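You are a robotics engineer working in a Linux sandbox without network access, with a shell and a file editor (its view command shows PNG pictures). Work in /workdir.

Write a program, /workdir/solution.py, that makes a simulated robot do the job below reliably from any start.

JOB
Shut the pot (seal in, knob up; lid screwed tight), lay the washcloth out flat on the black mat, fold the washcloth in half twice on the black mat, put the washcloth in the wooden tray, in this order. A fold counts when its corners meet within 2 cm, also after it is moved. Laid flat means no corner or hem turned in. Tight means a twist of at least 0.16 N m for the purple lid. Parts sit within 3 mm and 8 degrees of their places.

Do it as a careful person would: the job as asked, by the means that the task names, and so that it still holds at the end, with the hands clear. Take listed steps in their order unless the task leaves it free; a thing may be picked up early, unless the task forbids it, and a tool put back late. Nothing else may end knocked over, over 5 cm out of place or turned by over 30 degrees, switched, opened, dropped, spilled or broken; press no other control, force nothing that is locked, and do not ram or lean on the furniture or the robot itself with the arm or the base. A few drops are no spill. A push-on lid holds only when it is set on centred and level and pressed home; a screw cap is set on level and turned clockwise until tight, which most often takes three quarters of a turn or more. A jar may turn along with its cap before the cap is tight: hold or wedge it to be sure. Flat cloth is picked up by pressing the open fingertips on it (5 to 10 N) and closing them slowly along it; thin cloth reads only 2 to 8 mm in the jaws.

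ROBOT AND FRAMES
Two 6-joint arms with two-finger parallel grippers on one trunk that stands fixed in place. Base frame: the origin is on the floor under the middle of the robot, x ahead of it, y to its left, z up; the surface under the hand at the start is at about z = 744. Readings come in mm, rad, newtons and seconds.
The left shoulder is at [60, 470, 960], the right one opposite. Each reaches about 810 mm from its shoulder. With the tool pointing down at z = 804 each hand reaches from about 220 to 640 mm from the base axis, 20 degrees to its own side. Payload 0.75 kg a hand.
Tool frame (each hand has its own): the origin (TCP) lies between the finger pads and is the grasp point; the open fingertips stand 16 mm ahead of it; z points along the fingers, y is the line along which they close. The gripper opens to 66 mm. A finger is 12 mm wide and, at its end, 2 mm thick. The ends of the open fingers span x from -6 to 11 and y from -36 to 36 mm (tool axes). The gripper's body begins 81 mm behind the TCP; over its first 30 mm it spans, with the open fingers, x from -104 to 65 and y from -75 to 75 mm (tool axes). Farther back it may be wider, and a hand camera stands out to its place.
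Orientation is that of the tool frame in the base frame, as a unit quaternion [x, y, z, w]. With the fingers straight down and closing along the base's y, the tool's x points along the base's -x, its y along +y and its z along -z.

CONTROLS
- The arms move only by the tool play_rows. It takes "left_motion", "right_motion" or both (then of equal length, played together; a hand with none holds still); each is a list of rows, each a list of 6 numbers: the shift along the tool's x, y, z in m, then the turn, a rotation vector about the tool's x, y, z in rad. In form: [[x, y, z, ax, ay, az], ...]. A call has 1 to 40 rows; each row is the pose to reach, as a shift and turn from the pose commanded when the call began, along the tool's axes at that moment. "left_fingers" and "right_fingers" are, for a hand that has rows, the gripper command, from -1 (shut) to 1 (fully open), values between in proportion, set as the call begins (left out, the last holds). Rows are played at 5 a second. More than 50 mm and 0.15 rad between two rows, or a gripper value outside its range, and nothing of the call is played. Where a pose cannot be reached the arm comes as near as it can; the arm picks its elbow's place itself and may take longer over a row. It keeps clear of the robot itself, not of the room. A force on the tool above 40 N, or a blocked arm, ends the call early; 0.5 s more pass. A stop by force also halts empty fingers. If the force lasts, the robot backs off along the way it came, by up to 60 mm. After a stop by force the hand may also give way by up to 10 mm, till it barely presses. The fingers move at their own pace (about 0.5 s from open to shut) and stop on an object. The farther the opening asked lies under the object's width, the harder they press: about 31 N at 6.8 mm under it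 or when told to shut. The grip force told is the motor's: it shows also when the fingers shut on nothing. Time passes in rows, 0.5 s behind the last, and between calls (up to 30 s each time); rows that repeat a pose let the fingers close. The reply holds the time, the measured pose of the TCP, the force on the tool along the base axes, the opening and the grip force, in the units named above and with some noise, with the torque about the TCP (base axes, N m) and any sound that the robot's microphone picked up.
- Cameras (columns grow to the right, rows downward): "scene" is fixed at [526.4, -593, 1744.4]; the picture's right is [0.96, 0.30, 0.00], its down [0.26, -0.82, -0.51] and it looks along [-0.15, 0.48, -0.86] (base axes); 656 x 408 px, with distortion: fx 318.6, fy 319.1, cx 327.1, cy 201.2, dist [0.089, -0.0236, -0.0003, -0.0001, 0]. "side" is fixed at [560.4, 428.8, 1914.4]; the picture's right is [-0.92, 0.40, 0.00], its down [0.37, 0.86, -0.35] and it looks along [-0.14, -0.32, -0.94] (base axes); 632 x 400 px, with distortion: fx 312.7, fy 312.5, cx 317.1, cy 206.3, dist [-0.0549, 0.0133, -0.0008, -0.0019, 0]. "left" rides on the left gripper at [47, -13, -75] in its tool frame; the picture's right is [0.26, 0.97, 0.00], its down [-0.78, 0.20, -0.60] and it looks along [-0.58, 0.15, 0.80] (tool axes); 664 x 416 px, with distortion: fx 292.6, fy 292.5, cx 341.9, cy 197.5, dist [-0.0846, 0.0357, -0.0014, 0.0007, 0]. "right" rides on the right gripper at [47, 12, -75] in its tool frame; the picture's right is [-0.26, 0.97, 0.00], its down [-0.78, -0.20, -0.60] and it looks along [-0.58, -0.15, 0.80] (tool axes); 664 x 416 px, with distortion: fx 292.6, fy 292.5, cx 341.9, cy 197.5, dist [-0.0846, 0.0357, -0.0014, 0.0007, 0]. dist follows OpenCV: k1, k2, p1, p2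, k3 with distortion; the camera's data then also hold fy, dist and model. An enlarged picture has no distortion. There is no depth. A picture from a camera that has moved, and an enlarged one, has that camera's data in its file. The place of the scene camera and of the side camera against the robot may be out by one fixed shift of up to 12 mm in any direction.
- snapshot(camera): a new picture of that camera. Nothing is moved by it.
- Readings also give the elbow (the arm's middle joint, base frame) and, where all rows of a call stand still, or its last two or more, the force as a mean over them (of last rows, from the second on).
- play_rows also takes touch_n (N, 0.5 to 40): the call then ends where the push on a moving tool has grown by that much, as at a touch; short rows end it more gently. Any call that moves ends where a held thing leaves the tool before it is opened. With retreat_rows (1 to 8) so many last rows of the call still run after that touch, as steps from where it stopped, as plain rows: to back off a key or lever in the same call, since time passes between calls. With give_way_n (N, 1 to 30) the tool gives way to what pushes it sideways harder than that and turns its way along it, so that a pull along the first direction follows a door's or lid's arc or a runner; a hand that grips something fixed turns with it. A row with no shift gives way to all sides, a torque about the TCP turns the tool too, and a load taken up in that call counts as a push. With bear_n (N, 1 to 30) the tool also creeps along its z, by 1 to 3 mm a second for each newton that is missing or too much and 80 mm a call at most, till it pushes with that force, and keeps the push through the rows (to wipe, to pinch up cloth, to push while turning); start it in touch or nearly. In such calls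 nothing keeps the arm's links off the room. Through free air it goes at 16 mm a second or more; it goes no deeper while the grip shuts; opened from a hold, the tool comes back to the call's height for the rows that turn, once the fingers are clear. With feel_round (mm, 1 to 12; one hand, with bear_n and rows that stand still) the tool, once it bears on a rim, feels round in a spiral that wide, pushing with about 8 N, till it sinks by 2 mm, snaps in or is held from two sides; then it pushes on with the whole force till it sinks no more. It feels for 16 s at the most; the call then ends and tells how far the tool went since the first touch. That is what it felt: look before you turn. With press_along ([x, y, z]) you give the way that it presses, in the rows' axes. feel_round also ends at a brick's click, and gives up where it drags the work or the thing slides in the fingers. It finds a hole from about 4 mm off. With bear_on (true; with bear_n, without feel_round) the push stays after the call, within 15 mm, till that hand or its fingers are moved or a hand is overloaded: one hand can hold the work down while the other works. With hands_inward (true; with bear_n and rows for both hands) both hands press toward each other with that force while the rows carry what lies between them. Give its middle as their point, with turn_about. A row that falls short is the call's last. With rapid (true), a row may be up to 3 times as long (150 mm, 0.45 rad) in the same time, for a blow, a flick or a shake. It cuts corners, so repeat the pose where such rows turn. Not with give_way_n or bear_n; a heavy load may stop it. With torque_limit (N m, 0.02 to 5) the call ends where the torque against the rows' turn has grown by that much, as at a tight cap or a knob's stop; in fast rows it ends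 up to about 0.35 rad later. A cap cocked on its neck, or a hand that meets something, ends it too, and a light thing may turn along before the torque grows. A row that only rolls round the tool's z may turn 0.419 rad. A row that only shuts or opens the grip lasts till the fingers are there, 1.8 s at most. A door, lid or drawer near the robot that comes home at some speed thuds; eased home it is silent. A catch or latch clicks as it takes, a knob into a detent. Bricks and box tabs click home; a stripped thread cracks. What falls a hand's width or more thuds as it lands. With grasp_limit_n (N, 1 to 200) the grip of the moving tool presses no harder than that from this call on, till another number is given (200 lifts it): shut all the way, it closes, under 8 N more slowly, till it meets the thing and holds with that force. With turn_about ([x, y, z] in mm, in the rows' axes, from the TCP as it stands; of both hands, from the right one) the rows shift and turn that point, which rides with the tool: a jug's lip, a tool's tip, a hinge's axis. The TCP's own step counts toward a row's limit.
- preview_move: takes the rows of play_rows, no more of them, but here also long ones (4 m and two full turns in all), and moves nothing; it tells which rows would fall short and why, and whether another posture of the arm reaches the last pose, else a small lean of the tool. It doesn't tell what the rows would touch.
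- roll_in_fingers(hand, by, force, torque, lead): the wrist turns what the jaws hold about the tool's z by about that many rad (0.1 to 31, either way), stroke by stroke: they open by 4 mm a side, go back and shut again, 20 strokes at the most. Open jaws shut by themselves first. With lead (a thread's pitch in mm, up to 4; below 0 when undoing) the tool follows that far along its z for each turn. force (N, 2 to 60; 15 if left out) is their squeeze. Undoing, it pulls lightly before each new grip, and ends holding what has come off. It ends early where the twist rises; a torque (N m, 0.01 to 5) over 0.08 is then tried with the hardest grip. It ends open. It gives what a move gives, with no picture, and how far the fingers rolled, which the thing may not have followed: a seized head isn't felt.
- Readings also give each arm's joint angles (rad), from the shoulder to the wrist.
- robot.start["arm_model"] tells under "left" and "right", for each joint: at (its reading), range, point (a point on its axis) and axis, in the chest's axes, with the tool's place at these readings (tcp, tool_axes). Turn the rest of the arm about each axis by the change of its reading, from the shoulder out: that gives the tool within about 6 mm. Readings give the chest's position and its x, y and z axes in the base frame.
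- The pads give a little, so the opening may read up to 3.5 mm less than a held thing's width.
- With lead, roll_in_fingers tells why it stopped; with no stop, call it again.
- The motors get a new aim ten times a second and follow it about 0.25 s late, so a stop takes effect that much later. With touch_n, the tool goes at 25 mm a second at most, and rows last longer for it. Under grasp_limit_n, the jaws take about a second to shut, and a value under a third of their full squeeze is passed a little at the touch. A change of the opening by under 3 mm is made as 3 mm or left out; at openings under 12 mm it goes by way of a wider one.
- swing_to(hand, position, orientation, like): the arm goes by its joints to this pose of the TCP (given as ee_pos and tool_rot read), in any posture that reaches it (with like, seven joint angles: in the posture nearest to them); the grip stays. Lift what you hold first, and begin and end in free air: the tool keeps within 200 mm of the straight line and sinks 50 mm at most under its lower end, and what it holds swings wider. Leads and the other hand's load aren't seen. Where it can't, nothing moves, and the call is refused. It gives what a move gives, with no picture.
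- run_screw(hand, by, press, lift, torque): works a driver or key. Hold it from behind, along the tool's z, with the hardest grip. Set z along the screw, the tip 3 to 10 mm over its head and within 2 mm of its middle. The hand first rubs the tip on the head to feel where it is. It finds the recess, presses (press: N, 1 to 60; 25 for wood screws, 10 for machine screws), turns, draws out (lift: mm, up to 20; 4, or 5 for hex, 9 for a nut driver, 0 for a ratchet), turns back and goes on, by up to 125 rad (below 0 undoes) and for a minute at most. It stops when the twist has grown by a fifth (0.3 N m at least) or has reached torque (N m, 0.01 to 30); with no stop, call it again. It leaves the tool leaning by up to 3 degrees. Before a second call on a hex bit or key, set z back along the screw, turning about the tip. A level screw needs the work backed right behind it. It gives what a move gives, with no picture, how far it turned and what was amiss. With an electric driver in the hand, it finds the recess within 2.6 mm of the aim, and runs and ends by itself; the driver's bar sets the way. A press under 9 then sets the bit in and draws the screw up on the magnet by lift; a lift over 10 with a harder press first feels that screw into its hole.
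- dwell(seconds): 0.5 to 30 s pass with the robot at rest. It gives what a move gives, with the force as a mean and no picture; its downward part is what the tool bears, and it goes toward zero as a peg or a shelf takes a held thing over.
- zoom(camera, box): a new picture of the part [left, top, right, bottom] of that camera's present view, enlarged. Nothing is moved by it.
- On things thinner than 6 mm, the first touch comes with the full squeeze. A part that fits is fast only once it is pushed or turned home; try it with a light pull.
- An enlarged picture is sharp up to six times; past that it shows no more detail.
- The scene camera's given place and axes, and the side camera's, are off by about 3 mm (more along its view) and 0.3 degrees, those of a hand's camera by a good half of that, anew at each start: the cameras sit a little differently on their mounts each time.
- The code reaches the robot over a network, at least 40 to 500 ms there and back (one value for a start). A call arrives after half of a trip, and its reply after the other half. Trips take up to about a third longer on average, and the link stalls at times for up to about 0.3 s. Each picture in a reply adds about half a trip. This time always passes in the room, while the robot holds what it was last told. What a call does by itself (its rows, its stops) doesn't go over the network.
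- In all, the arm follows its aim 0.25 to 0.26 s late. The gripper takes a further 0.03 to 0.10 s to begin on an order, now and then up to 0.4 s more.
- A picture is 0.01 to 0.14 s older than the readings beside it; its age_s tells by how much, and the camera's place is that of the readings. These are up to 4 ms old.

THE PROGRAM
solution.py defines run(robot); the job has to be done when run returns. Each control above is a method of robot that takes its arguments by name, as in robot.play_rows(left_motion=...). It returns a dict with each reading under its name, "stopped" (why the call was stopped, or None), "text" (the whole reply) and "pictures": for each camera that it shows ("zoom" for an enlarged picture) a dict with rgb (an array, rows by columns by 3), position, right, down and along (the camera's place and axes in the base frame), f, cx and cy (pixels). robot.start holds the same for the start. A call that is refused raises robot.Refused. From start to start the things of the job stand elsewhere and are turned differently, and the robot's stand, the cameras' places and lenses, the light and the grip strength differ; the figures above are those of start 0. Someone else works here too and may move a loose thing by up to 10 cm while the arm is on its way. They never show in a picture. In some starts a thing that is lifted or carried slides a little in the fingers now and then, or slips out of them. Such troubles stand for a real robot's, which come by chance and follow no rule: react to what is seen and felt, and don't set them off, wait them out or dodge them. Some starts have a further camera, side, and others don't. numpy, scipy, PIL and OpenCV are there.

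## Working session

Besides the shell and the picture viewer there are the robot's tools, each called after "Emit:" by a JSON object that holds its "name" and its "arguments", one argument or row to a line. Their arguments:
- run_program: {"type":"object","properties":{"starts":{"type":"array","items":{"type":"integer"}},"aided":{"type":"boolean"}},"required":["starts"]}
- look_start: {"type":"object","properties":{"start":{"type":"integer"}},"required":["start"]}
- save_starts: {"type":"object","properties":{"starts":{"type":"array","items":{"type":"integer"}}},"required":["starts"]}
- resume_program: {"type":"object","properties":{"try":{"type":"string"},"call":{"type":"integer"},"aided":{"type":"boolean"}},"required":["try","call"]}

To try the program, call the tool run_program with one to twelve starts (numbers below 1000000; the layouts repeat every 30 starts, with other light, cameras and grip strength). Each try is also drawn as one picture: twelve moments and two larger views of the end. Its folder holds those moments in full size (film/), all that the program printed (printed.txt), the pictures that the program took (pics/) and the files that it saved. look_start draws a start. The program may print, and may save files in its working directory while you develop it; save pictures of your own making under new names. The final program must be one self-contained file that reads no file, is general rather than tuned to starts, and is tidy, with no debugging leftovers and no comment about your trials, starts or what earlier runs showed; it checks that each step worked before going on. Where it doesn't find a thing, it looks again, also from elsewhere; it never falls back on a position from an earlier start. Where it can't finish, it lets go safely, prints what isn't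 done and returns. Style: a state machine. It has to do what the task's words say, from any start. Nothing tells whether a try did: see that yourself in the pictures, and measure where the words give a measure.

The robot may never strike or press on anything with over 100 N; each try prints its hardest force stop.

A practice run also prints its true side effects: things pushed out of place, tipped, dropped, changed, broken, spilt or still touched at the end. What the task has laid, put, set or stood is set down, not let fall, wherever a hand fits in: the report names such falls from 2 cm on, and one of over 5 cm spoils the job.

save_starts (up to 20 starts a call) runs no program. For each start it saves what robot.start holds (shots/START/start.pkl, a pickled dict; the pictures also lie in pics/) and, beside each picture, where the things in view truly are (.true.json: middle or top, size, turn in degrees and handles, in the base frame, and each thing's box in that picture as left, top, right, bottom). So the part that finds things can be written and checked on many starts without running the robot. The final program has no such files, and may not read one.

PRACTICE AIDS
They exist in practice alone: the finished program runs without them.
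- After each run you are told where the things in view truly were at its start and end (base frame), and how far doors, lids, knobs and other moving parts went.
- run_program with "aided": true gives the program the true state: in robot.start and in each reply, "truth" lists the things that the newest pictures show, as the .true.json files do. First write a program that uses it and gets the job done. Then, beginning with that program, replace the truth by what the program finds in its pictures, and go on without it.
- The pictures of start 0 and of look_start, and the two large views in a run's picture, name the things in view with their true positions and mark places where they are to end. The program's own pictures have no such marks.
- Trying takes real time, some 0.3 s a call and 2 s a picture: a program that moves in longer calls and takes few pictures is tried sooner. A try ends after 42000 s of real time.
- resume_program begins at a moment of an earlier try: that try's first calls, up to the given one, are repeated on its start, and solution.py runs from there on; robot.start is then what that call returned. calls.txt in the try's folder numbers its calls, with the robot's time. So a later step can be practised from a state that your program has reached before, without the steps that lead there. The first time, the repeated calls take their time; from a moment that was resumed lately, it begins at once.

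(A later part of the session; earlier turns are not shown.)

```bash
cd /workdir && cat src/75_cloth.py
```

```text
class ClothWork:
    """Spreads, folds and stows the cloth."""

    LEFTWARDS = np.pi / 2
    NEARER, RIGHTWARDS = np.array([-1.0, 0.0]), np.array([0.0, -1.0])
    # The upper half is laid a little beyond the lower: that lifts the fold, so that a finger gets under it.
    OVERLAP = np.array([10.5, -1.0])
    # How far apart the corners of a fold may lie.
    FOLD_TOLERANCE = 20.0

    def __init__(self, rig, mat, pot):
        self.rig, self.mat, self.pot = rig, mat, pot
        self.hands = Hands(rig)
        self.left, self.right = self.hands.both
        self.lead, self.helper = self.hands.both
        self.view = self.sheet = self.hem = self.tail = self.tail_place = self.tray = self.top = self.slip = None
        self.hanging, self.misses, self.leeway = 0.0, 0, 0.0
        self.tried = []

    def see(self, cameras, centre, half, z=CLOTH_Z):
        """The cloth round centre, as these cameras show it from where they are."""
        plan = Plan(centre, half, 1.0 if np.max(half) < 160 else 1.5)
        box = at_height(plan.xy[::10, ::10].reshape(-1, 2), z)
        view = ClothView(plan, [self.rig.look_at(camera, box) for camera in cameras], z)
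        log_cloth(self.rig)  # DEV
        return view

    def watch(self, hands, centre, half, z=CLOTH_Z):
        """The cloth round centre, seen from above by these hands and by the scene camera."""
        arms = [hand.arm for hand in hands]
        self.rig.move({arm: [lifted(arm, 860), halfway(arm, lifted(arm, 860), watch_pose(arm, centre)),
                             watch_pose(arm, centre)] for arm in arms},
                      speed=200, rest=2, openings={arm: FULL_OPENING for arm in arms})
        view = self.see([arm.name for arm in arms] + ["scene"], centre, half, z)
        if not view.found:
            raise Trouble("the cloth is not where it was")
        return view

    def locate(self):
        """Where the cloth lies, roughly."""
        park(self.rig)
        scene = self.rig.look("scene")
        self.mat = find_mat(scene) or self.mat
        plan = Plan(self.mat.place([30, 0]), [280, 620], 3)
        view = ClothView(plan, [scene])
        for arm, side in ((self.rig.left, 380), (self.rig.right, -380), (self.rig.left, 0)):
            if not view.found:
                self.rig.move({arm: watch_pose(arm, self.mat.place([0, side]))}, speed=200, rest=2)
                view = ClothView(plan, [self.rig.look(arm.name)])
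        if not view.found:
            raise Trouble("the cloth was not found")
        return view.middle

    def look(self, centre=None, half=260):
        centre = self.locate() if centre is None else centre
        hands = [hand for hand in self.hands.both if hand.arm.side * centre[1] > -200]
        self.view = self.watch(hands, centre, half)
        self.sheet = Sheet(self.view)

    def floor(self, spot):
        """The height of what the cloth lies on at this spot, over the mat's."""
        if self.tray is not None and (np.abs(self.tray.local(spot.place)) < TRAY_HALF).all():
            return TRAY_FLOOR_Z - MAT_Z
        on_mat = any(self.mat.holds(spot.place + depth * spot.inward, -3) for depth in (-8, Hand.SCOOP_DEPTH))
        return 0.0 if on_mat else TABLE_Z - MAT_Z

    def has_room(self, spot):
        """Whether fingers at this spot keep clear of the pot and of the tray's walls."""
        by_wall = self.tray is not None and -24 < (np.abs(self.tray.local(spot.place)) - TRAY_HALF).max() < TRAY_WALL + 28
        return not by_wall and length(spot.place - self.pot[:2]) > 75

    def look_closely(self, spots, plan, z=CLOTH_Z):
        """Brings each hand over its spot, as plan(hand, spot) tells; returns the spots as they show from there."""
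        self.hands.hover({hand: plan(hand, spot) for hand, spot in spots.items()})
        seen = {}
        for hand, spot in spots.items():
            view = self.see([hand.arm.name], spot.place + 20 * spot.inward, 80, z)
            seen[hand] = spot.seen_in(view) if view.found else None
            if seen[hand] is None:
                raise Trouble("from close by the cloth does not look as it did")
            log("  close look", hand.arm.name, spot.place, seen[hand].place - spot.place, "err", corner_error(self.rig, seen[hand].place))  # DEV
        return seen

    def take(self, spots, plan, z=CLOTH_Z, thickness=0.3):
        """Pinches each hand's spot as plan(hand, spot) tells, till the jaws hold this thickness.

        Returns the spots as they showed from close by."""
        spots, empty = dict(spots), list(spots)
        for self.misses in range(3):
            spots.update(self.look_closely({hand: spots[hand] for hand in empty}, plan, z))
            self.hands.pinch({hand: plan(hand, spots[hand]) for hand in empty})
            empty = [hand for hand in empty if hand.arm.opening <= thickness]
            if not empty:
                self.misses = 0
                return spots
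            self.hands.release(empty)
        self.misses = 0
        raise Trouble("the fingers got no hold of the cloth")

    def take_tip(self, hand, corner, way):
        """Scoops a corner by as little as will hold, since a deep scoop may double its tip over."""
        def plan(hand, corner):
            depth = (Hand.TIP_DEPTH, Hand.FULL_DEPTH, Hand.FULL_DEPTH + 7)[self.misses]
            return hand.plan_scoop(corner.tip, self.floor(corner), (way,), depth)

        return self.take({hand: corner}, plan)[hand]

    def edges(self):
        """Places to pick the cloth up by. Best is a hem beside a corner: it then hangs with one corner lowest."""
        view, choices = self.view, []
        for corner in view.true_corners:
            for way, run in zip((1, -1), corner.hems):
                if run >= 54:
                    distance = min(run - 12, 78)
                    choices.append((400 + 50 * corner.score + distance, Edge(corner.view, corner.index + way * distance // 2)))
        for index in range(0, len(view.outline), 8):
            beside = view.along(index, np.arange(-24, 25, 4))
            if view.clear[index] and all(length(corner.place - beside[6]) > 50 for corner in view.corners):
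                choices.append((length(beside[6] - view.middle) - 12 * fit_line(beside)[2], Edge(view, index)))
        return [edge for _, edge in sorted(choices, key=lambda choice: -choice[0])
                if self.has_room(edge) and all(length(edge.place - place) > 25 for place in self.tried[-3:])]

    def pick_up(self):
        """Takes the cloth by an edge, with the hand that leans least for it, and lifts it clear."""
        def plan(hand, edge):
            return hand.plan_scoop(edge, self.floor(edge), depth=Hand.FULL_DEPTH + 4 * self.misses)

        for edge in self.edges():
            pinches = {hand: plan(hand, edge) for hand in self.hands.both}
            leans = {hand: length(pinch.stance[4:]) for hand, pinch in pinches.items() if pinch is not None}
            if leans:
                break
        else:
            raise Trouble("the cloth is out of reach")
        self.tried.append(edge.place)
        self.lead, self.helper = self.hands.both[::1 if min(leans, key=leans.get) is self.left else -1]
        park(self.rig, [self.helper.arm])
        self.take({self.lead: edge}, plan)
        self.hands.carry([self.hands.raised([self.lead], 60),
                          {self.lead: stance(self.view.middle, 400, self.lead.stance[3])}], 180)

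    def trail(self):
        """Lets the cloth hang and drags it over the mat, so that its lowest corner trails flat before the other hand.

        Returns whether it hung long enough to be stretched between that corner and the hand."""
        hand, eye, side = self.lead, self.helper.arm, self.lead.arm.side
        x, y = self.mat.centre
        place = np.array([x - 110, y / 2 + side * 60])
        self.hands.carry([{hand: stance(place, 450, hand.arm.azimuth(place))}], 180)
        self.rig.move({eye: aim_pose(eye, eye.shoulder + [230, side * 40, -10], hand.place - 260 * UP)}, speed=200, rest=2)
        self.hanging = hanging = hanging_length(self.rig.look(eye.name), hand.place)
        log("HANG", hand.arm.name, self.hanging, hang_truth(self.rig, hand.place))  # DEV
        if hanging < 120:
            raise Trouble("the cloth does not hang from the hand")
        park(self.rig, [eye])
        self.tail_place = np.array([np.clip(x - 140, 350, 420), np.clip(-side * 60, y - 110, y + 110)])
        way = heading(side * np.arcsin(min((170 + side * (y - self.tail_place[1])) / 360, 0.7)))

        def dragged(distance, z):
            return {hand: stance(self.tail_place + distance * way, z, hand.stance[3])}

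        self.hands.carry([dragged(-130, hanging + 30)], 180, rest=3)
        self.hands.carry([dragged(10, hanging - 45), dragged(hanging - 50, 90), dragged(hanging - 10, 20)])
        return hanging > 285

    def stretch(self):
        """Takes the trailing corner too and drags the cloth sideways on, so that a neighbouring corner trails."""
        head, hands = self.lead.place[:2], self.hands
        view = self.watch([self.helper], 0.8 * self.tail_place + 0.2 * head, 190)
        ends = [corner for corner in view.true_corners + view.corners + [SheetCorner(view, unit(self.tail_place - head))]
                if length(corner.place - head) > np.linalg.norm(view.outline - head, axis=1).max() - 20]
        if not ends:
            raise Trouble("no corner trails")
        self.tail = self.take_tip(self.helper, ends[0], self.lead.arm.side)
        span = self.left.stance[:2] - self.right.stance[:2]
        width, turned = max(length(span), self.hanging - 20), self.LEFTWARDS - bearing(span)
        yaws = {self.lead: self.lead.stance[3] + turned, self.helper: self.helper.stance[3]}
        x, y = np.clip(self.mat.centre[0] - 220, 265, 330), self.mat.centre[1] - 5

        def dragged(distance, z):
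            return {hand: stance([x + distance, y + hand.arm.side * width / 2], z, yaw) for hand, yaw in yaws.items()}

        hands.carry([hands.raised(yaws, 180), dragged(0, 280)], rest=4)
        hands.carry([dragged(120, 185), dragged(300, 70), dragged(340, 20)])
        hands.release([self.lead])

    def take_neighbour(self):
        """Takes the corner that now trails; the stripes tell which hem joins it to the one that is held."""
        held, side = self.helper.place[:2], self.lead.arm.side
        view = self.watch([self.lead], held + [-170, side * 150], 200)
        corners = [corner for corner in view.true_corners + view.corners + [SheetCorner(view, self.NEARER)]
                   if 190 < length(corner.place - held) < 310 and (corner.legs @ unit(held - corner.place)).max() > 0.75]
        if not corners:
            raise Trouble("no second corner trails")
        corner = min(corners, key=lambda corner: corner.place[0] - 60 * corner.score + 20 * isinstance(corner, SheetCorner))
        corner = self.take_tip(self.lead, corner, -side)
        leg = corner.leg_along(held - corner.place)
        tail_leg = self.tail.striped if leg == corner.striped else 1 - self.tail.striped
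        self.hem = Hem({self.lead: corner, self.helper: self.tail},
                       {self.lead: corner.legs[leg], self.helper: self.tail.legs[tail_leg]})

    def take_hem(self, likeliest):
        """Takes the hem of a nearly open cloth that is likeliest to mend it, or else the opposite one.

        Returns False if none is within reach."""
        def way(hand, corner):
            return corner.leg_along(hand.arm.side * (b.place - a.place))

        def plan(hand, corner):
            spot = corner.beside(way(hand, corner))
            turn_of_hand = -np.sign(across(hand.arm.side * (b.place - a.place)) @ corner.inward)
            lean_apart = max(CLOTH_SIDE - 8 - length(a.place - b.place), 0.0) / 160
            return hand.plan_scoop(spot, self.floor(spot), (turn_of_hand,), Hand.SCOOP_DEPTH + 3 * self.misses, pitch=lean_apart)

        def cost(pair):
            a, b = pair
            return nearness * (a.place[0] + b.place[0]) + 0.02 * (b.place[1] - a.place[1]) + sum(c.score < 0.45 for c in pair) * 3

        sheet = self.sheet
        square = sheet.measures(CLOTH_SIDE, CLOTH_SIDE, 25, 20, 25)
        far_hem_fine = square and max(sheet.bluntness[sheet.far_left], sheet.bluntness[sheet.far_right]) < TURNED_TIP
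        nearness = 0.02 if far_hem_fine == likeliest else -0.02
        corners = sheet.corners if square else self.view.true_corners
        pairs = [(a, b) for a in corners for b in corners
                 if 235 < length(a.place - b.place) < CLOTH_SIDE + 20 and a.place[1] > b.place[1] - 80]
        for a, b in sorted(pairs, key=cost):
            if plan(self.left, a) is not None and plan(self.right, b) is not None:
                taken = self.take({self.left: a, self.right: b}, plan)
                self.hem = Hem(taken, {hand: corner.legs[way(hand, corner)] for hand, corner in taken.items()})
                return True
        return False

    @property
    def flat_place(self):
        """Where the middle of the open cloth is to lie: on the mat, and within both hands' reach."""
        return np.maximum(self.mat.centre - 45, [470, 0])

    def lay(self):
        """Lets the cloth hang by its hem and draws it flat over the mat, towards the robot."""
        hem, (x, y) = self.hem, self.flat_place
        near = x - CLOTH_SIDE / 2 + Hand.SCOOP_DEPTH
        far = min(near + 370, 735)

        def at(x, z, flips=Hem.HANGING):
            return hem.stances(np.array([x, y]), z, self.LEFTWARDS, flips)

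        self.hands.carry([self.hands.raised(self.hands.both, 120), at(x, 310), at(far, 320)], rest=5)
        show_hands(self.rig, "hem", 200)  # DEV
        self.hands.carry([at(far - 10, 280), at(far - 80, 235), at(near + 50, 55, hem.trailing()),
                          at(near, 8, hem.trailing())], 130)
        self.hands.lay_corners(self.hands.both, self.NEARER, 5)
        self.look(self.flat_place, 210)

    def smooth(self, corner, other):
        """Strokes the hem out to this corner, while the second hand holds it down near the other one."""
        hand, holder = self.hands.both[::1 if corner.place[1] > other.place[1] else -1]
        outward = unit(corner.place - other.place)
        inward = across(outward) * np.sign(across(outward) @ corner.inward)
        self.hands.stroke({hand: hand.plan_stroke(corner.place + 8 * inward - 65 * outward, 1.5, 77 * outward, 3.0),
                           holder: holder.plan_stroke(other.place + 25 * inward + 45 * outward, 1.5, -0.1 * outward, 9.0)})

    def groom(self):
        """Strokes a spread cloth flat: unrolls tips that are turned in, smooths the hems and draws out their slack."""
        sheet, hands = self.sheet, self.hands
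        for corners in ((sheet.far_left, sheet.far_right), (sheet.near_left, sheet.near_right)):
            unrolled = {hand: hand.plan_stroke(corner.place + 17 * corner.inward, 3.0, 22 * corner.inward, 4.0)
                        for hand, corner in zip(hands.both, corners) if sheet.bluntness[corner] > TURNED_TIP}
            if unrolled:
                hands.stroke(unrolled)
            slack = CLOTH_SIDE - length(corners[0].place - corners[1].place)
            for corner, other in (corners, corners[::-1]):
                if sheet.bluntness[corner] > RAISED_TIP or slack > (6 if corner.place[0] < sheet.middle[0] else 16):
                    self.smooth(corner, other)
        tugs = {}
        for hand, near, far in ((self.left, sheet.near_left, sheet.far_left), (self.right, sheet.near_right, sheet.far_right)):
            slack, way = CLOTH_SIDE - length(near.place - far.place), unit(near.place - far.place)
            if slack > 10:
                tugs[hand] = hand.plan_stroke(near.place + 16 * near.inward - 5 * way, 1.5, (slack + 4) * way, 3.0)
        if tugs:
            hands.stroke(tugs)
        self.look(self.flat_place, 210)

    @property
    def lies_spread(self):
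        """Whether the cloth lies open on the mat, square to the robot and within both hands' reach."""
        return (self.sheet.measures(CLOTH_SIDE, CLOTH_SIDE, 36, 15, 20) and self.sheet.share > 0.9
                and abs(self.sheet.turn) < 0.3 and self.lies_on_mat and length(self.sheet.middle - self.flat_place) < 75)

    def lies_flat(self, groomed):
        """Whether no corner or hem is turned in. Tips that still stand up after grooming are creased, and stay so."""
        sheet = self.sheet
        share, slack, bluntness = (0.955, 18, TURNED_TIP) if groomed else (0.97, 11, RAISED_TIP)
        return (self.lies_spread and sheet.share > share and sheet.sides.min() > CLOTH_SIDE - slack
                and max(sheet.bluntness.values()) < bluntness)

    @property
    def lies_on_mat(self):
        return all(self.mat.holds(place, -3) for place in self.sheet.places)

    @property
    def lies_halved(self):
        sheet, leeway = self.sheet, self.leeway
        return (sheet.measures(CLOTH_SIDE / 2, CLOTH_SIDE, 13 + leeway, 10 + leeway, 12 + leeway) and abs(sheet.turn) < 0.3
                and max(sheet.bluntness[sheet.far_left], sheet.bluntness[sheet.far_right]) < TURNED_TIP + leeway)

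    @property
    def lies_quartered(self):
        """Whether it is a neat square. Where one half falls short of the other, the side with the four hems grows."""
        leeway = self.leeway
        return self.sheet.measures(CLOTH_SIDE / 2, CLOTH_SIDE / 2, np.array([15, 24, 15, 15]) + 3 * leeway,
                                   np.array([14, 12, 13, 7]) + leeway, 14 + leeway)

    def lay_fold(self, end, way):
        """Lifts the ridge that both hands hold, so that the halves hang together, and draws them along way to end."""
        hands, run = self.hands, 195
        span = self.left.stance[:2] - self.right.stance[:2]
        turned = wrap(bearing(way) - np.pi / 2 - bearing(span), np.pi)
        axis, first = heading(bearing(span) + turned), {hand: hand.stance for hand in hands.both}

        def at(back, z):
            return {hand: stance(end - back * way + hand.arm.side * length(span) / 2 * axis, z, start[3] + turned, start[4:])
                    for hand, start in first.items()}

        hands.carry([hands.raised(first, 60), hands.raised(first, 175), at(run, 175)], 120, rest=4)
        show_hands(self.rig, "hang", 130); rel(self.rig, "hang")  # DEV
        hands.carry([at(run - 10, 135), at(run - 60, 98), at(45, 42), at(0, 14)], 100, rest=2)
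        hands.release(hands.both)

    def fold_once(self):
        """Pinches up the middle of both side hems and lays the fold towards the robot."""
        sheet = self.sheet
        rel(self.rig, "flat")  # DEV
        spots = {self.left: Spot.between(sheet.far_left, sheet.near_left),
                 self.right: Spot.between(sheet.near_right, sheet.far_right)}
        self.take({hand: Spot(spot.place + 2.5 * self.NEARER, spot.inward) for hand, spot in spots.items()},
                  lambda hand, spot: hand.plan_ridge(spot, 12, 1.5, 1))
        end = np.array([max(self.mat.centre[0] - 185, 330), self.mat.centre[1] - 55])
        self.lay_fold(end, self.NEARER)
        self.look(end - 60 * self.NEARER, [140, 210])
        rel(self.rig, "fold1")  # DEV
        if fail_once("fold1"): raise Trouble("test")  # DEV
        if not (self.lies_halved and self.lies_on_mat):
            raise Trouble("the first fold is not neat")

    def stagger(self):
        """Slides the strip's upper layer a little to the right: it will have the longer way round the second fold."""
        sheet, hand = self.sheet, self.right
        along = unit(sheet.far_right.place - sheet.far_left.place)
        place = sheet.far_left.place + 90 * along - 25 * across(along)
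        self.hands.stroke({hand: hand.plan_stroke(place, 3.0, 11 * along, 3.0)})
        self.rig.move({hand.arm: hand.arm.pose.shifted(np.array([-60, -140, 40]))})
        rel(self.rig, "staggered")  # DEV

    def take_end(self):
        """Takes the strip's left end by both corners; returns where its open corner lay."""
        far, near, z = self.left, self.right, CLOTH_Z + CLOTH_THICKNESS

        def plan(hand, corner):
            if hand is far:
                return hand.plan_scoop(corner.beside(corner.leg_along(self.NEARER)), 0.0, (1,))
            spot = corner.beside(corner.leg_along(self.RIGHTWARDS), 16 + 6 * self.misses)
            return hand.plan_scoop(spot, 0.0, (1,), 16 + 2 * self.misses, 1.3)

        open_corner = self.look_closely({far: self.sheet.far_left}, plan, z)[far].place
        self.rig.move({far.arm: within_reach(far.arm, far.arm.pose.shifted(np.array([35, 45, 20])))})
        closed_corner = self.take({near: self.sheet.near_left}, plan, z)[near].place
        span = open_corner - closed_corner
        self.hands.slip_under(far, near, Rectangle(closed_corner, bearing(span)), length(span))
        return Rectangle(open_corner, bearing(span))

    def fold_twice(self):
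        """Lets the strip hang by its left end, trails its tail over the mat, and brings that end back on top of it.

        The strip is turned a little on the way, so that the new fold comes to face the tray."""
        hands, far, near = self.hands, self.left, self.right
        rel(self.rig, "start")  # DEV
        self.stagger()
        start = self.take_end()
        rel(self.rig, "pinched")  # DEV
        first = {hand: hand.stance for hand in hands.both}

        def at(end, back, z, lean=0.45, out=0.0):
            """The held end, this far back from where end has its open corner."""
            rises = {far: 0.0, near: np.interp(z, [13, 60, 160], [5, 0, -12])}
            leans = {far: np.array([0.0, -lean]), near: np.array([0.3, 0.45])}
            return {hand: stance(end.place(start.local(held[:2]) + [out, -back]), z + rises[hand],
                                 held[3] + end.yaw - start.yaw, leans[hand] @ end.axes) for hand, held in first.items()}

        x, y = self.mat.centre - 105
        folded = Rectangle([max(x, 400), max(y, -20, (x - 475) / 2)], 0.25)
        tail, notch = Rectangle(folded.place([CLOTH_SIDE / 4, CLOTH_SIDE / 4]), folded.yaw), 0.0
        hands.carry([at(start, 30, 130), at(tail, -105, 305)], 130, rest=5)
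        rel(self.rig, "hang"); show_hands(self.rig, "hang", 130)  # DEV
        hands.carry([at(tail, -95, 272), at(tail, -25, 228), at(tail, 150, 160)], 110, rest=2)
        hands.carry([at(tail, 130, 138), at(tail, 85, 108, out=10)], 100, rest=2)
        rel(self.rig, "tail")  # DEV
        tail, notch = self.find_tail(tail) or (tail, notch)
        for back, z in ((75, 98), (52, 82)):
            hands.carry([at(tail, back, z, out=18)], 80, rest=2)
            dump('own', np.hstack([self.rig.look(n).rgb for n in (LEFT, RIGHT)]))  # DEV
            seen = self.find_tail(tail)
            if seen is not None:
                tail, notch = seen
                break
        if notch > self.FOLD_TOLERANCE + self.leeway:
            raise Trouble("the corners of the strip's tail do not meet")
        tail = Rectangle(tail.place(self.OVERLAP), tail.yaw)
        hands.carry([at(tail, 45, 62), at(tail, 15, 28, 0.65), at(tail, 0, 13, 0.8)], 80, rest=2)
        rel(self.rig, "placed")  # DEV
        hands.release([near], 20)
        hands.slip_out(far, tail.axes[1])
        self.look(tail.place([-CLOTH_SIDE / 4, -CLOTH_SIDE / 4]), 150)
        rel(self.rig, "fold2"); corner_shots(self, (LEFT, RIGHT), CLOTH_Z + 4)  # DEV
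        if fail_once("fold2"): raise Trouble("test")  # DEV
        if not (self.lies_quartered and self.lies_on_mat):
            raise Trouble("the second fold is not neat")

    def find_tail(self, tail):
        """The open corner of the strip's tail, midway between the tips of its two layers, and how far apart they lie.

        The left hand looks from under the end that it holds; None if the corner does not show."""
        view = self.see([LEFT], tail.place([-15, -15]), 110, CLOTH_Z + CLOTH_THICKNESS)
        corners = [corner for corner in view.corners
                   if length(corner.place - tail.centre) < 75 and corner.inward @ unit(-tail.axes.sum(axis=0)) > 0.75]
        if not corners:
            log("TAIL not seen")  # DEV
            return None
        rough = max(corners, key=lambda corner: corner.place @ tail.axes.sum(axis=0))
        hem, edge = (fit_line(view.along(rough.index, way * np.arange(18, reach, 2)))[1] for way, reach in ((1, 44), (-1, 70)))
        yaw = tail.yaw + np.clip(wrap(bearing(across(edge) - 0.5 * hem) - tail.yaw), -0.15, 0.15)
        near = view.along(rough.index, np.arange(-36, 37, 2))
        outer, inner = (near[np.argmax(near @ heading(yaw + slant))] for slant in (0.3, np.pi / 2 - 0.3))
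        log("TAIL off plan", tail.local((outer + inner) / 2), "turn", np.degrees(wrap(np.array([bearing(across(edge)), bearing(-hem)]) - tail.yaw)), "notch", inner - outer, "at", (outer + inner) / 2)  # DEV
        return Rectangle((outer + inner) / 2, yaw), length(outer - inner)

    def find_tray(self):
        pictures = [self.rig.look("scene")]
        if self.right.pinch is None:
            arm = self.rig.right
            self.rig.move({arm: watch_pose(arm, self.mat.place([20, -380]))}, speed=200, rest=2)
            pictures.append(self.rig.look(arm.name))
        return find_tray(pictures, self.mat)

    def follow_tray(self):
        tray = self.find_tray()
        if tray is not None and length(tray.centre - self.tray.centre) > 20:
            self.tray = tray

    def stow(self):
        """Scoops both plies in the middle of the second fold and draws the cloth, low, over the rim and into the tray."""
        def plan(hand, spot):
            return hand.plan_scoop(spot, 0.0, (-1,), depth + 3 * self.misses, 3, margin=8)

        hand, hands, depth = self.right, self.hands, 17.0
        park(self.rig, [self.rig.left])
        self.tray = self.find_tray()
        if self.tray is None:
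            raise Trouble("the tray was not found")
        spot = self.take({hand: Spot.between(self.sheet.near_right, self.sheet.far_right)}, plan, CLOTH_Z + 3, 2.3)[hand]
        rel(self.rig, "clamped")  # DEV
        first = hand.stance

        def at(back, z):
            along = np.clip(self.tray.local(first[:2])[0], -45, 45)
            return {hand: stance(self.tray.place([along, back + depth - CLOTH_SIDE / 4 - 4]), z, self.tray.yaw)}

        hands.carry([{hand: first + np.r_[-distance * spot.inward, z, 0, 0, 0]} for distance, z in ((5, 15), (40, 42))], 80)
        self.follow_tray()
        hands.carry([at(205, 66), at(130, 66)], 90)
        self.follow_tray()
        hands.carry([at(90, 56), at(35, 35), at(0, 12)], 90, rest=2)
        rel(self.rig, "in tray")  # DEV
        hands.release([hand], 24)

    def look_into_tray(self):
        """Sees how the cloth lies in the tray, and by how much its top layer's tip has slid off the others'."""
        self.view = self.watch([self.right], self.tray.centre, 190, TRAY_FLOOR_Z + 4)
        self.sheet = sheet = Sheet(self.view)
        rel(self.rig, "stowed"); corner_shots(self, (RIGHT,), TRAY_FLOOR_Z + 6)  # DEV
        view = self.see([RIGHT], sheet.middle, 125, TRAY_FLOOR_Z + 6)
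        self.tray = self.find_tray() or self.tray
        if not (view.found and (np.abs(self.tray.local(sheet.places)) < TRAY_HALF + 8).all()):
            raise Trouble("the cloth does not lie within the tray")
        yaw = bearing(sheet.near_left.place - sheet.near_right.place) - self.LEFTWARDS
        corner = Rectangle(view.outline[np.argmax(view.outline @ heading(yaw + 1.15))], yaw)
        self.top = Rectangle(view.top_tip(corner), yaw)
        self.slip = self.top.local(corner.centre)
        log("SLIP", self.slip, "yaw", np.degrees(yaw))  # DEV

    @property
    def top_has_slid(self):
        """A top layer slides round the closed corner, on the way to the tray or as it is pinched."""
        return self.slip @ heading(0.7 * np.pi) > 13

    def tidy(self):
        """Strokes the top layer back over the others."""
        draw = unit(self.slip) @ self.top.axes * min(length(self.slip) - 5, 30)
        self.hands.stroke({self.right: self.right.plan_stroke(self.top.place([-32, -32]), TRAY_FLOOR_Z + 5 - MAT_Z, draw, 3.0)})
```

```bash
cd /workdir && cat src/70_hand.py && cat exp/x1.py
```

```text
def stance(nip, z, yaw, lean=(0.0, 0.0)):
    """Where a hand's nip is, over the mat; which way its camera looks; which way, and how far, its fingers point out."""
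    return np.r_[nip[:2], z, yaw, lean]


def stance_pose(at, nip):
    axes = tool_axes(at[3], length(at[4:]), bearing(at[4:]))
    return Pose(at[:3] + MAT_Z * UP - axes @ nip, axes)


class Pinch:
    """A planned pinch. A scoop has one fingertip on the cloth and the other beside its edge, which it slips under."""

    def __init__(self, landing, opening, inward, draw=(0.0, 0.0), press=6.0):
        """The hand presses on its fingertips and draws them along before it shuts them."""
        self.stance, self.opening, self.inward, self.press = landing, opening, inward, press
        self.draw = at_height(draw, 0.0)
        self.nip = lowest_nip(landing[4:] @ heading(landing[3]))

    @property
    def pose(self):
        return stance_pose(self.stance, self.nip)


class Hand:
    """An arm that pinches and carries cloth, led by stances."""

    # The inner fingertip lands this far inside the hem: any deeper, and the hem is pinched double and stays creased.
    SCOOP_DEPTH, SCOOP_MARGIN, SCOOP_DRAW = 19.0, 6.5, 7.0
    TIP_DEPTH, FULL_DEPTH = 16.0, 24.5
    # Between fingertips any closer together, the cloth is too stiff to buckle.
    RIDGE_OPENING = 44.0

    def __init__(self, arm):
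        self.arm = arm
        self.stance = None
        self.pinch = None
        self.nip = lowest_nip(0.0)

    @property
    def place(self):
        pose = self.arm.pose
        return pose.p + pose.R @ self.nip

    @property
    def holds(self):
        return self.pinch is not None and self.arm.opening > 0.15

    def pose(self, at):
        """The stance's pose, turned back, leaning out or back and at last drawn in as reach demands."""
        azimuth = self.arm.azimuth(at)
        at, outward = np.r_[at[:3], np.clip(at[3], azimuth - 2.65, azimuth + 2.65), at[4:]], heading(azimuth)
        for drawn in np.arange(0, 200, 8):
            for lean in sorted(np.arange(-0.6, 1.55 - at[4:] @ outward, 0.03), key=abs):
                pose = stance_pose(at + np.r_[-drawn * outward, 0, 0, lean * outward], self.nip)
                if self.arm.reaches(pose, self.arm.STRETCH - 5):
                    return pose
        raise Trouble(f"the {self.arm.name} hand cannot carry the cloth there")

    def level_stance(self, place, z, yaws, freedom, pitch=0.0, roll=np.zeros(2)):
        """The stance with both fingertips level at place but for roll, near this pitch and one of these yaws.

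        None if it is out of reach."""
        choices = []
        for yaw in yaws:
            yaw = self.arm.azimuth(place) + wrap(yaw - self.arm.azimuth(place))
            for change in np.arange(-freedom, freedom + 0.01, 0.1):
                for tilt in sorted(np.arange(-0.6, 0.9, 0.05), key=lambda tilt: abs(tilt - pitch - 0.01)):
                    side = across(heading(yaw + change))
                    choice = stance(place, z, yaw + change, tilt * heading(yaw + change) + (roll @ side) * side)
                    if self.arm.reaches(stance_pose(choice, lowest_nip(tilt)).shifted(-8 * UP), self.arm.STRETCH + 15):
                        cost = tilt ** 2 + 2 * change ** 2 + 0.02 * abs(yaw - self.arm.azimuth(place))
                        choices.append((cost, len(choices), choice))
                        break
        return min(choices)[2] if choices else None

    def plan_scoop(self, spot, floor, ways=(-1, 1), depth=SCOOP_DEPTH, layers=1, pitch=0.0, margin=SCOOP_MARGIN):
        """Shuts across this spot of the cloth's outline, with the outer fingertip rolled down to the floor.

        On a fold the inner fingertip is kept where it landed, or it would drag the top layer along."""
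        opening, inward, thickness = depth + margin, spot.inward, layers * CLOTH_THICKNESS
        middle = spot.place + (depth - opening / 2) * inward
        yaws = [bearing(inward) + way * np.pi / 2 for way in ways]
        landing = self.level_stance(middle, floor + 0.5 + thickness / 2, yaws, 0.4, pitch, thickness / opening * inward)
        if landing is None:
            return None
        inner = across(heading(landing[3]))
        inner *= np.sign(inner @ inward)
        return Pinch(landing, opening, inward, (self.SCOOP_DRAW if layers <= 1 else opening / 2) * inner)

    def plan_ridge(self, spot, depth, z, way, pitch=0.0):
        """Shuts along the rim, so that the cloth rises in a ridge. way is 1 with the camera looking inwards, else -1."""
        landing = self.level_stance(spot.place + depth * spot.inward, z, [bearing(way * spot.inward)], 0.1, pitch)
        return None if landing is None else Pinch(landing, self.RIDGE_OPENING, spot.inward)

    def plan_stroke(self, place, z, draw, press, freedom=0.4):
        """Presses the nearly shut fingertips on the cloth and draws them along, broadside on."""
        landing = self.level_stance(place, z, [bearing(draw) + way * np.pi / 2 for way in (-1, 1)], freedom)
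        return None if landing is None else Pinch(landing, 0.0, -unit(draw), draw, press)


class Hem:
    """A hem that both hands hold by its scooped corners.

    Its axis is the bearing from the right hand to the left. A hand's flip tells how far the cloth has swung
    over under it: SAME_FACE as it was scooped, HANGING, or TURNED_OVER."""

    SAME_FACE, HANGING, TURNED_OVER = -1.0, 0.0, 1.0

    def __init__(self, corners, ways):
        """ways: for each hand, which way this hem ran from its corner when that was scooped."""
        self.width = CLOTH_SIDE
        self.sides, self.yaws, self.twists = {}, {}, {}
        for hand, way in ways.items():
            corner, pinch = corners[hand], hand.pinch
            side = self.sides[hand] = np.sign(across(way) @ corner.inward)
            self.width -= max((pinch.stance[:2] - corner.place) @ way, 8.0)
            self.yaws[hand] = pinch.stance[3] - bearing(pinch.inward) + side * np.pi / 2
            self.twists[hand] = side * np.clip(np.arcsin(np.clip(way @ pinch.inward, -1, 1)), 0.0, 1.1)

    def stances(self, middle, z, axis, flips=HANGING):
        found = {}
        for hand, twist in self.twists.items():
            hanging = wrap(self.yaws[hand] + axis + (hand.arm.side + 1) * np.pi / 2)
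            flip = flips[hand] if isinstance(flips, dict) else flips
            found[hand] = stance(middle + hand.arm.side * self.width / 2 * heading(axis), z, hanging + flip * twist)
        return found

    def trailing(self):
        """The flips with which the cloth lies to the right of the axis."""
        return {hand: self.SAME_FACE if side == hand.arm.side else self.TURNED_OVER
                for hand, side in self.sides.items()}


class Hands:
    """What both hands do with cloth."""

    GRIP, LOOSE = 30.0, 26.0

    def __init__(self, rig):
        self.rig = rig
        self.left, self.right = self.both = Hand(rig.left), Hand(rig.right)

    def hover(self, pinches):
        """Brings each open hand over the place of its pinch, a little back so that its camera sees that."""
        if None in pinches.values():
            raise Trouble("the cloth is out of reach")
        paths = {}
        for hand, pinch in pinches.items():
            goal = pinch.pose
            above = within_reach(hand.arm, goal.shifted(at_height(-20 * heading(pinch.stance[3]), 10.0) - 62 * goal.R[:, 2]))
            paths[hand.arm] = [halfway(hand.arm, hand.arm.pose, above), above]
        if self.rig.move(paths, openings={arm: FULL_OPENING for arm in paths}, rest=2):
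            raise Trouble("the hand did not get to the cloth")

    def land(self, pinches):
        """Presses the open fingertips down for each hand's pinch, all at once."""
        if None in pinches.values():
            raise Trouble("the cloth is out of reach")
        approach, landing = {}, {}
        for hand, pinch in pinches.items():
            arm, goal = hand.arm, pinch.pose
            pressed = arm.pushing(goal, -pinch.press * UP)
            above = goal.shifted(10 * UP - 22 * goal.R[:, 2])
            approach[arm] = [halfway(arm, arm.pose, above), above, arm.pushing(goal, 12 * UP), arm.pushing(goal, 5 * UP)]
            landing[arm] = [arm.pushing(goal, 2 * UP), goal, pressed, pressed.shifted(pinch.draw)]
        if (self.rig.move(approach, openings={hand.arm: pinch.opening for hand, pinch in pinches.items()}, rest=1)
                or self.rig.move(landing, speed=30, rest=1, touching=True)):
            raise Trouble("the hand did not get to the cloth")

    def stroke(self, strokes):
        """Lands the fingertips, draws them along and lifts them."""
        self.hover(strokes)
        self.land(strokes)
        for hand, s in strokes.items(): log("  stroked", hand.arm.name, s.stance[:3], "by", hand.place - MAT_Z * UP - s.stance[:3], hand.arm.force)  # DEV
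        self.rig.move({hand.arm: within_reach(hand.arm, hand.arm.pose.shifted(40 * UP)) for hand in strokes}, speed=80)

    def pinch(self, pinches):
        """Lands the fingertips and shuts them."""
        self.land(pinches)
        for hand, pinch in pinches.items():
            hand.pinch, hand.nip = pinch, pinch.nip
            log("  landed", hand.arm.name, pinch.stance[:3], "off", hand.place - pinch.stance[:3] - MAT_Z * UP, "yaw", np.degrees(pinch.stance[3]), "lean", np.degrees(pinch.stance[4:]), "roll", np.degrees(hand.arm.pose.R[:2, 2] @ pinch.inward), hand.arm.force)  # DEV
        self.rig.shut([hand.arm for hand in pinches], self.GRIP)
        for hand, pinch in pinches.items():
            hand.stance = np.r_[hand.place - MAT_Z * UP, pinch.stance[3:]]
            log("  shut", hand.arm.name, hand.arm.opening, "moved", hand.stance[:3] - pinch.stance[:3], "roll", np.degrees(hand.arm.pose.R[:2, 2] @ pinch.inward), hand.arm.force)  # DEV
        peek(self.rig, [hand.arm for hand in pinches])  # DEV

    def carry(self, stops, speed=150.0, rest=1):
        """Leads the hands, in step, through the stops; each stop gives their stances."""
        hands = list(stops[0])
        goals = {hand.arm: [] for hand in hands}
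        for stop in stops:
            changes = np.array([stop[hand] - hand.stance for hand in hands])
            steps = int(max(np.abs(changes[:, :3]).max() / 60, np.abs(changes[:, 3:]).max() / 0.4)) + 1
            for hand in hands:
                goals[hand.arm] += [hand.pose(s) for s in np.linspace(hand.stance, stop[hand], steps + 1)[1:]]
                hand.stance = stop[hand]
        stopped = self.rig.move(goals, speed=speed, rest=rest, openings=dict.fromkeys(goals, 0), grasp_limit_n=200)
        for hand in hands: log("  carried", hand.arm.name, hand.arm.opening, hand.place - MAT_Z * UP, "off", hand.place - hand.stance[:3] - MAT_Z * UP, "yaw", np.degrees(hand.stance[3]), "tilt", np.degrees(tilt_of(hand.arm.pose.R)))  # DEV
        if stopped or not all(hand.holds for hand in hands):
            raise Trouble("the cloth slipped or the hand was stopped")

    def raised(self, hands, z):
        return {hand: np.r_[hand.stance[:2], z, hand.stance[3:]] for hand in hands}

    def release(self, hands, opening=32.0):
        """Opens the fingers and lifts them off the cloth; then opens them wide, so that no fold stays wedged in them."""
        arms = [hand.arm for hand in hands]
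        self.rig.still(arms, 2, {arm: opening for arm in arms})
        for hand in hands:
            hand.pinch = None
        for rise, width in ((16, opening), (45, FULL_OPENING)):
            self.rig.move({arm: within_reach(arm, arm.pose.shifted(rise * UP)) for arm in arms},
                          speed=80, openings=dict.fromkeys(arms, width))

    def lay_corners(self, hands, outward, z):
        """Lets the scooped corners go and brushes each over at this height, across the fingers and outwards."""
        self.rig.still([hand.arm for hand in hands], 2, {hand.arm: self.LOOSE for hand in hands})
        paths = {}
        for hand in hands:
            hand.pinch = None
            way = across(heading(hand.stance[3]))
            way *= np.sign(way @ outward)
            low = z + abs(hand.arm.pose.R[2, 1]) * self.LOOSE / 2
            paths[hand.arm] = [hand.pose(np.r_[hand.stance[:2] + distance * way, height, hand.stance[3:]])
                               for distance, height in ((4, low), (20, low), (24, low + 60))]
        self.rig.move(paths, speed=70)

    def slip_under(self, hand, holder, end, width):
        """Takes both layers at the open corner of a folded end, whose other corner the holder has scooped.

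        A fingertip only rides over a lower layer that lies flat. So the holder raises the hem, and the leaning hand
        puts one finger under it and follows it to the corner. end has its origin at the holder's corner."""
        arm, roll, wide, entry, last = hand.arm, 0.55, 52.0, 55.0, width - 25

        def under(along, depth=12.0, z=2.0, opening=wide):
            """The lower fingertip is this deep under the hem."""
            return stance(end.place([along, -depth - opening / 2 * np.cos(roll)]),
                          z + (opening / 2 + 2) * np.sin(roll), end.yaw, -roll * end.axes[1])

        hand.nip = lowest_nip(0.0)
        self.carry([{holder: stance(holder.stance, 62, holder.stance[3], [0.3, 0.75] @ end.axes)}], 80)
        holder.stance = self.raised([holder], 20)[holder]
        way_in = [hand.pose(at) for at in (under(last, -60, 55), under(entry + 10, -35, 12), under(entry, -8))]
        if (self.rig.move({arm: way_in}, speed=120, rest=1, openings={arm: wide})
                or self.rig.move({arm: hand.pose(under(entry))}, speed=40, rest=1)
                or self.rig.move({arm: hand.pose(under(last)), holder.arm: holder.pose(holder.stance)}, speed=50, rest=1)):
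            raise Trouble("the finger did not get under the cloth")
        for opening in (wide * 2 / 3, wide / 3):
            hand.stance = under(last, opening=opening)
            self.rig.move({arm: hand.pose(hand.stance)}, openings={arm: opening}, rest=1)
        self.rig.shut([arm], self.GRIP)
        hand.pinch = Pinch(hand.stance, wide, -end.axes[1])
        log("  shut", arm.name, arm.opening, "off", hand.place - MAT_Z * UP - hand.stance[:3])  # DEV
        peek(self.rig, [arm])  # DEV

    def slip_out(self, hand, outward):
        """Opens the leaning hand a little and draws its lower finger out from under the hem."""
        self.rig.still([hand.arm], 2, {hand.arm: 14})
        hand.pinch = None
        self.rig.move({hand.arm: [hand.pose(hand.stance + np.r_[distance * outward, rise, 0, 0, 0])
                                  for distance, rise in ((25, 4), (35, 60))]}, speed=70)

    def set_down(self, mat):
        """Brings whatever is still held over the mat, lowers it there and lets go."""
        empty = [hand for hand in self.both if hand.pinch is not None and not hand.holds]
        if empty:
            self.release(empty)
            park(self.rig, [hand.arm for hand in empty])
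        hands = [hand for hand in self.both if hand.holds]
        if any(hand.place[2] > MAT_Z + 45 for hand in hands):
            middle = np.mean([hand.place[:2] for hand in hands], axis=0)
            shift = mat.place(np.clip(mat.local(middle), [-90, -110], [0, 110])) - middle
            paths = {}
            for hand in hands:
                arm, place = hand.arm, hand.place - MAT_Z * UP
                yaw = arm.azimuth(place) + arm.roll(arm.pose)
                paths[arm] = [hand.pose(stance(place[:2] + shift, z, yaw)) for z in (max(place[2], 45), 25)]
            self.rig.move(paths, speed=120)
        if hands:
            self.release(hands)


def experiment(job):
    cl=job.cloth; rig=job.rig; hand=cl.right; arm=hand.arm; hands=cl.hands; P=PARAMS
    depth=P.get('depth',17.); margin=P.get('margin',8); by=P.get('by',12)
    def plan(hand, spot):
        p=hand.plan_scoop(spot, 0.0, (-1,), depth, P.get('layers',3), margin=margin); p.draw*=0; p.press=P.get('press',3.0); return p
    rel(rig,'before')
    park(rig,[rig.left])
    spot=cl.look_closely({hand: Spot.between(cl.sheet.near_right, cl.sheet.far_right)}, plan, CLOTH_Z+3)[hand]
    pinch=plan(hand,spot); hand.nip=pinch.nip
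    hands.land({hand:pinch}); way=at_height(spot.inward,0.0); start=pinch.stance[:3]+MAT_Z*UP
    def note(w): d=hand.place-start; log(w,'in %.1f z %.1f'%(d@way,d[2]),'roll %.1f'%np.degrees(arm.pose.R[:2,2]@spot.inward),arm.force,arm.opening)
    note('landed'); peek(rig,[arm])
    level=pinch.pose.shifted((arm.pose.p[2]-pinch.pose.p[2])*UP); end=level.shifted(by*way); f=P.get('glide',1.0)
    rig.move({arm:[arm.pushing(level,-f*UP),arm.pushing(end,-f*UP+f*way),arm.pushing(end,-P.get('hold',3)*UP)]},speed=25,rest=1,touching=True); note('drawn')
    peek(rig,[arm])
    rig.shut([arm],hands.GRIP); hand.pinch=pinch; hand.stance=np.r_[hand.place-MAT_Z*UP,pinch.stance[3:]]
    note('shut'); peek(rig,[arm]); rel(rig,'clamped')
    first=hand.stance
    hands.carry([{hand: first + np.r_[-distance * spot.inward, z, 0, 0, 0]} for distance, z in ((5, 15), (40, 42))], 80)
    peek(rig,[arm])
    cl.tray=cl.find_tray()
    def at(back, z):
        along = np.clip(cl.tray.local(first[:2])[0], -45, 45)
        return {hand: stance(cl.tray.place([along, back + depth - CLOTH_SIDE / 4 - 4]), z, cl.tray.yaw)}
    hands.carry([at(205, 66), at(130, 66),at(90, 56), at(35, 35), at(0, 12)], 90, rest=2)
    hands.release([hand], 24); rel(rig,'stowed')
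```

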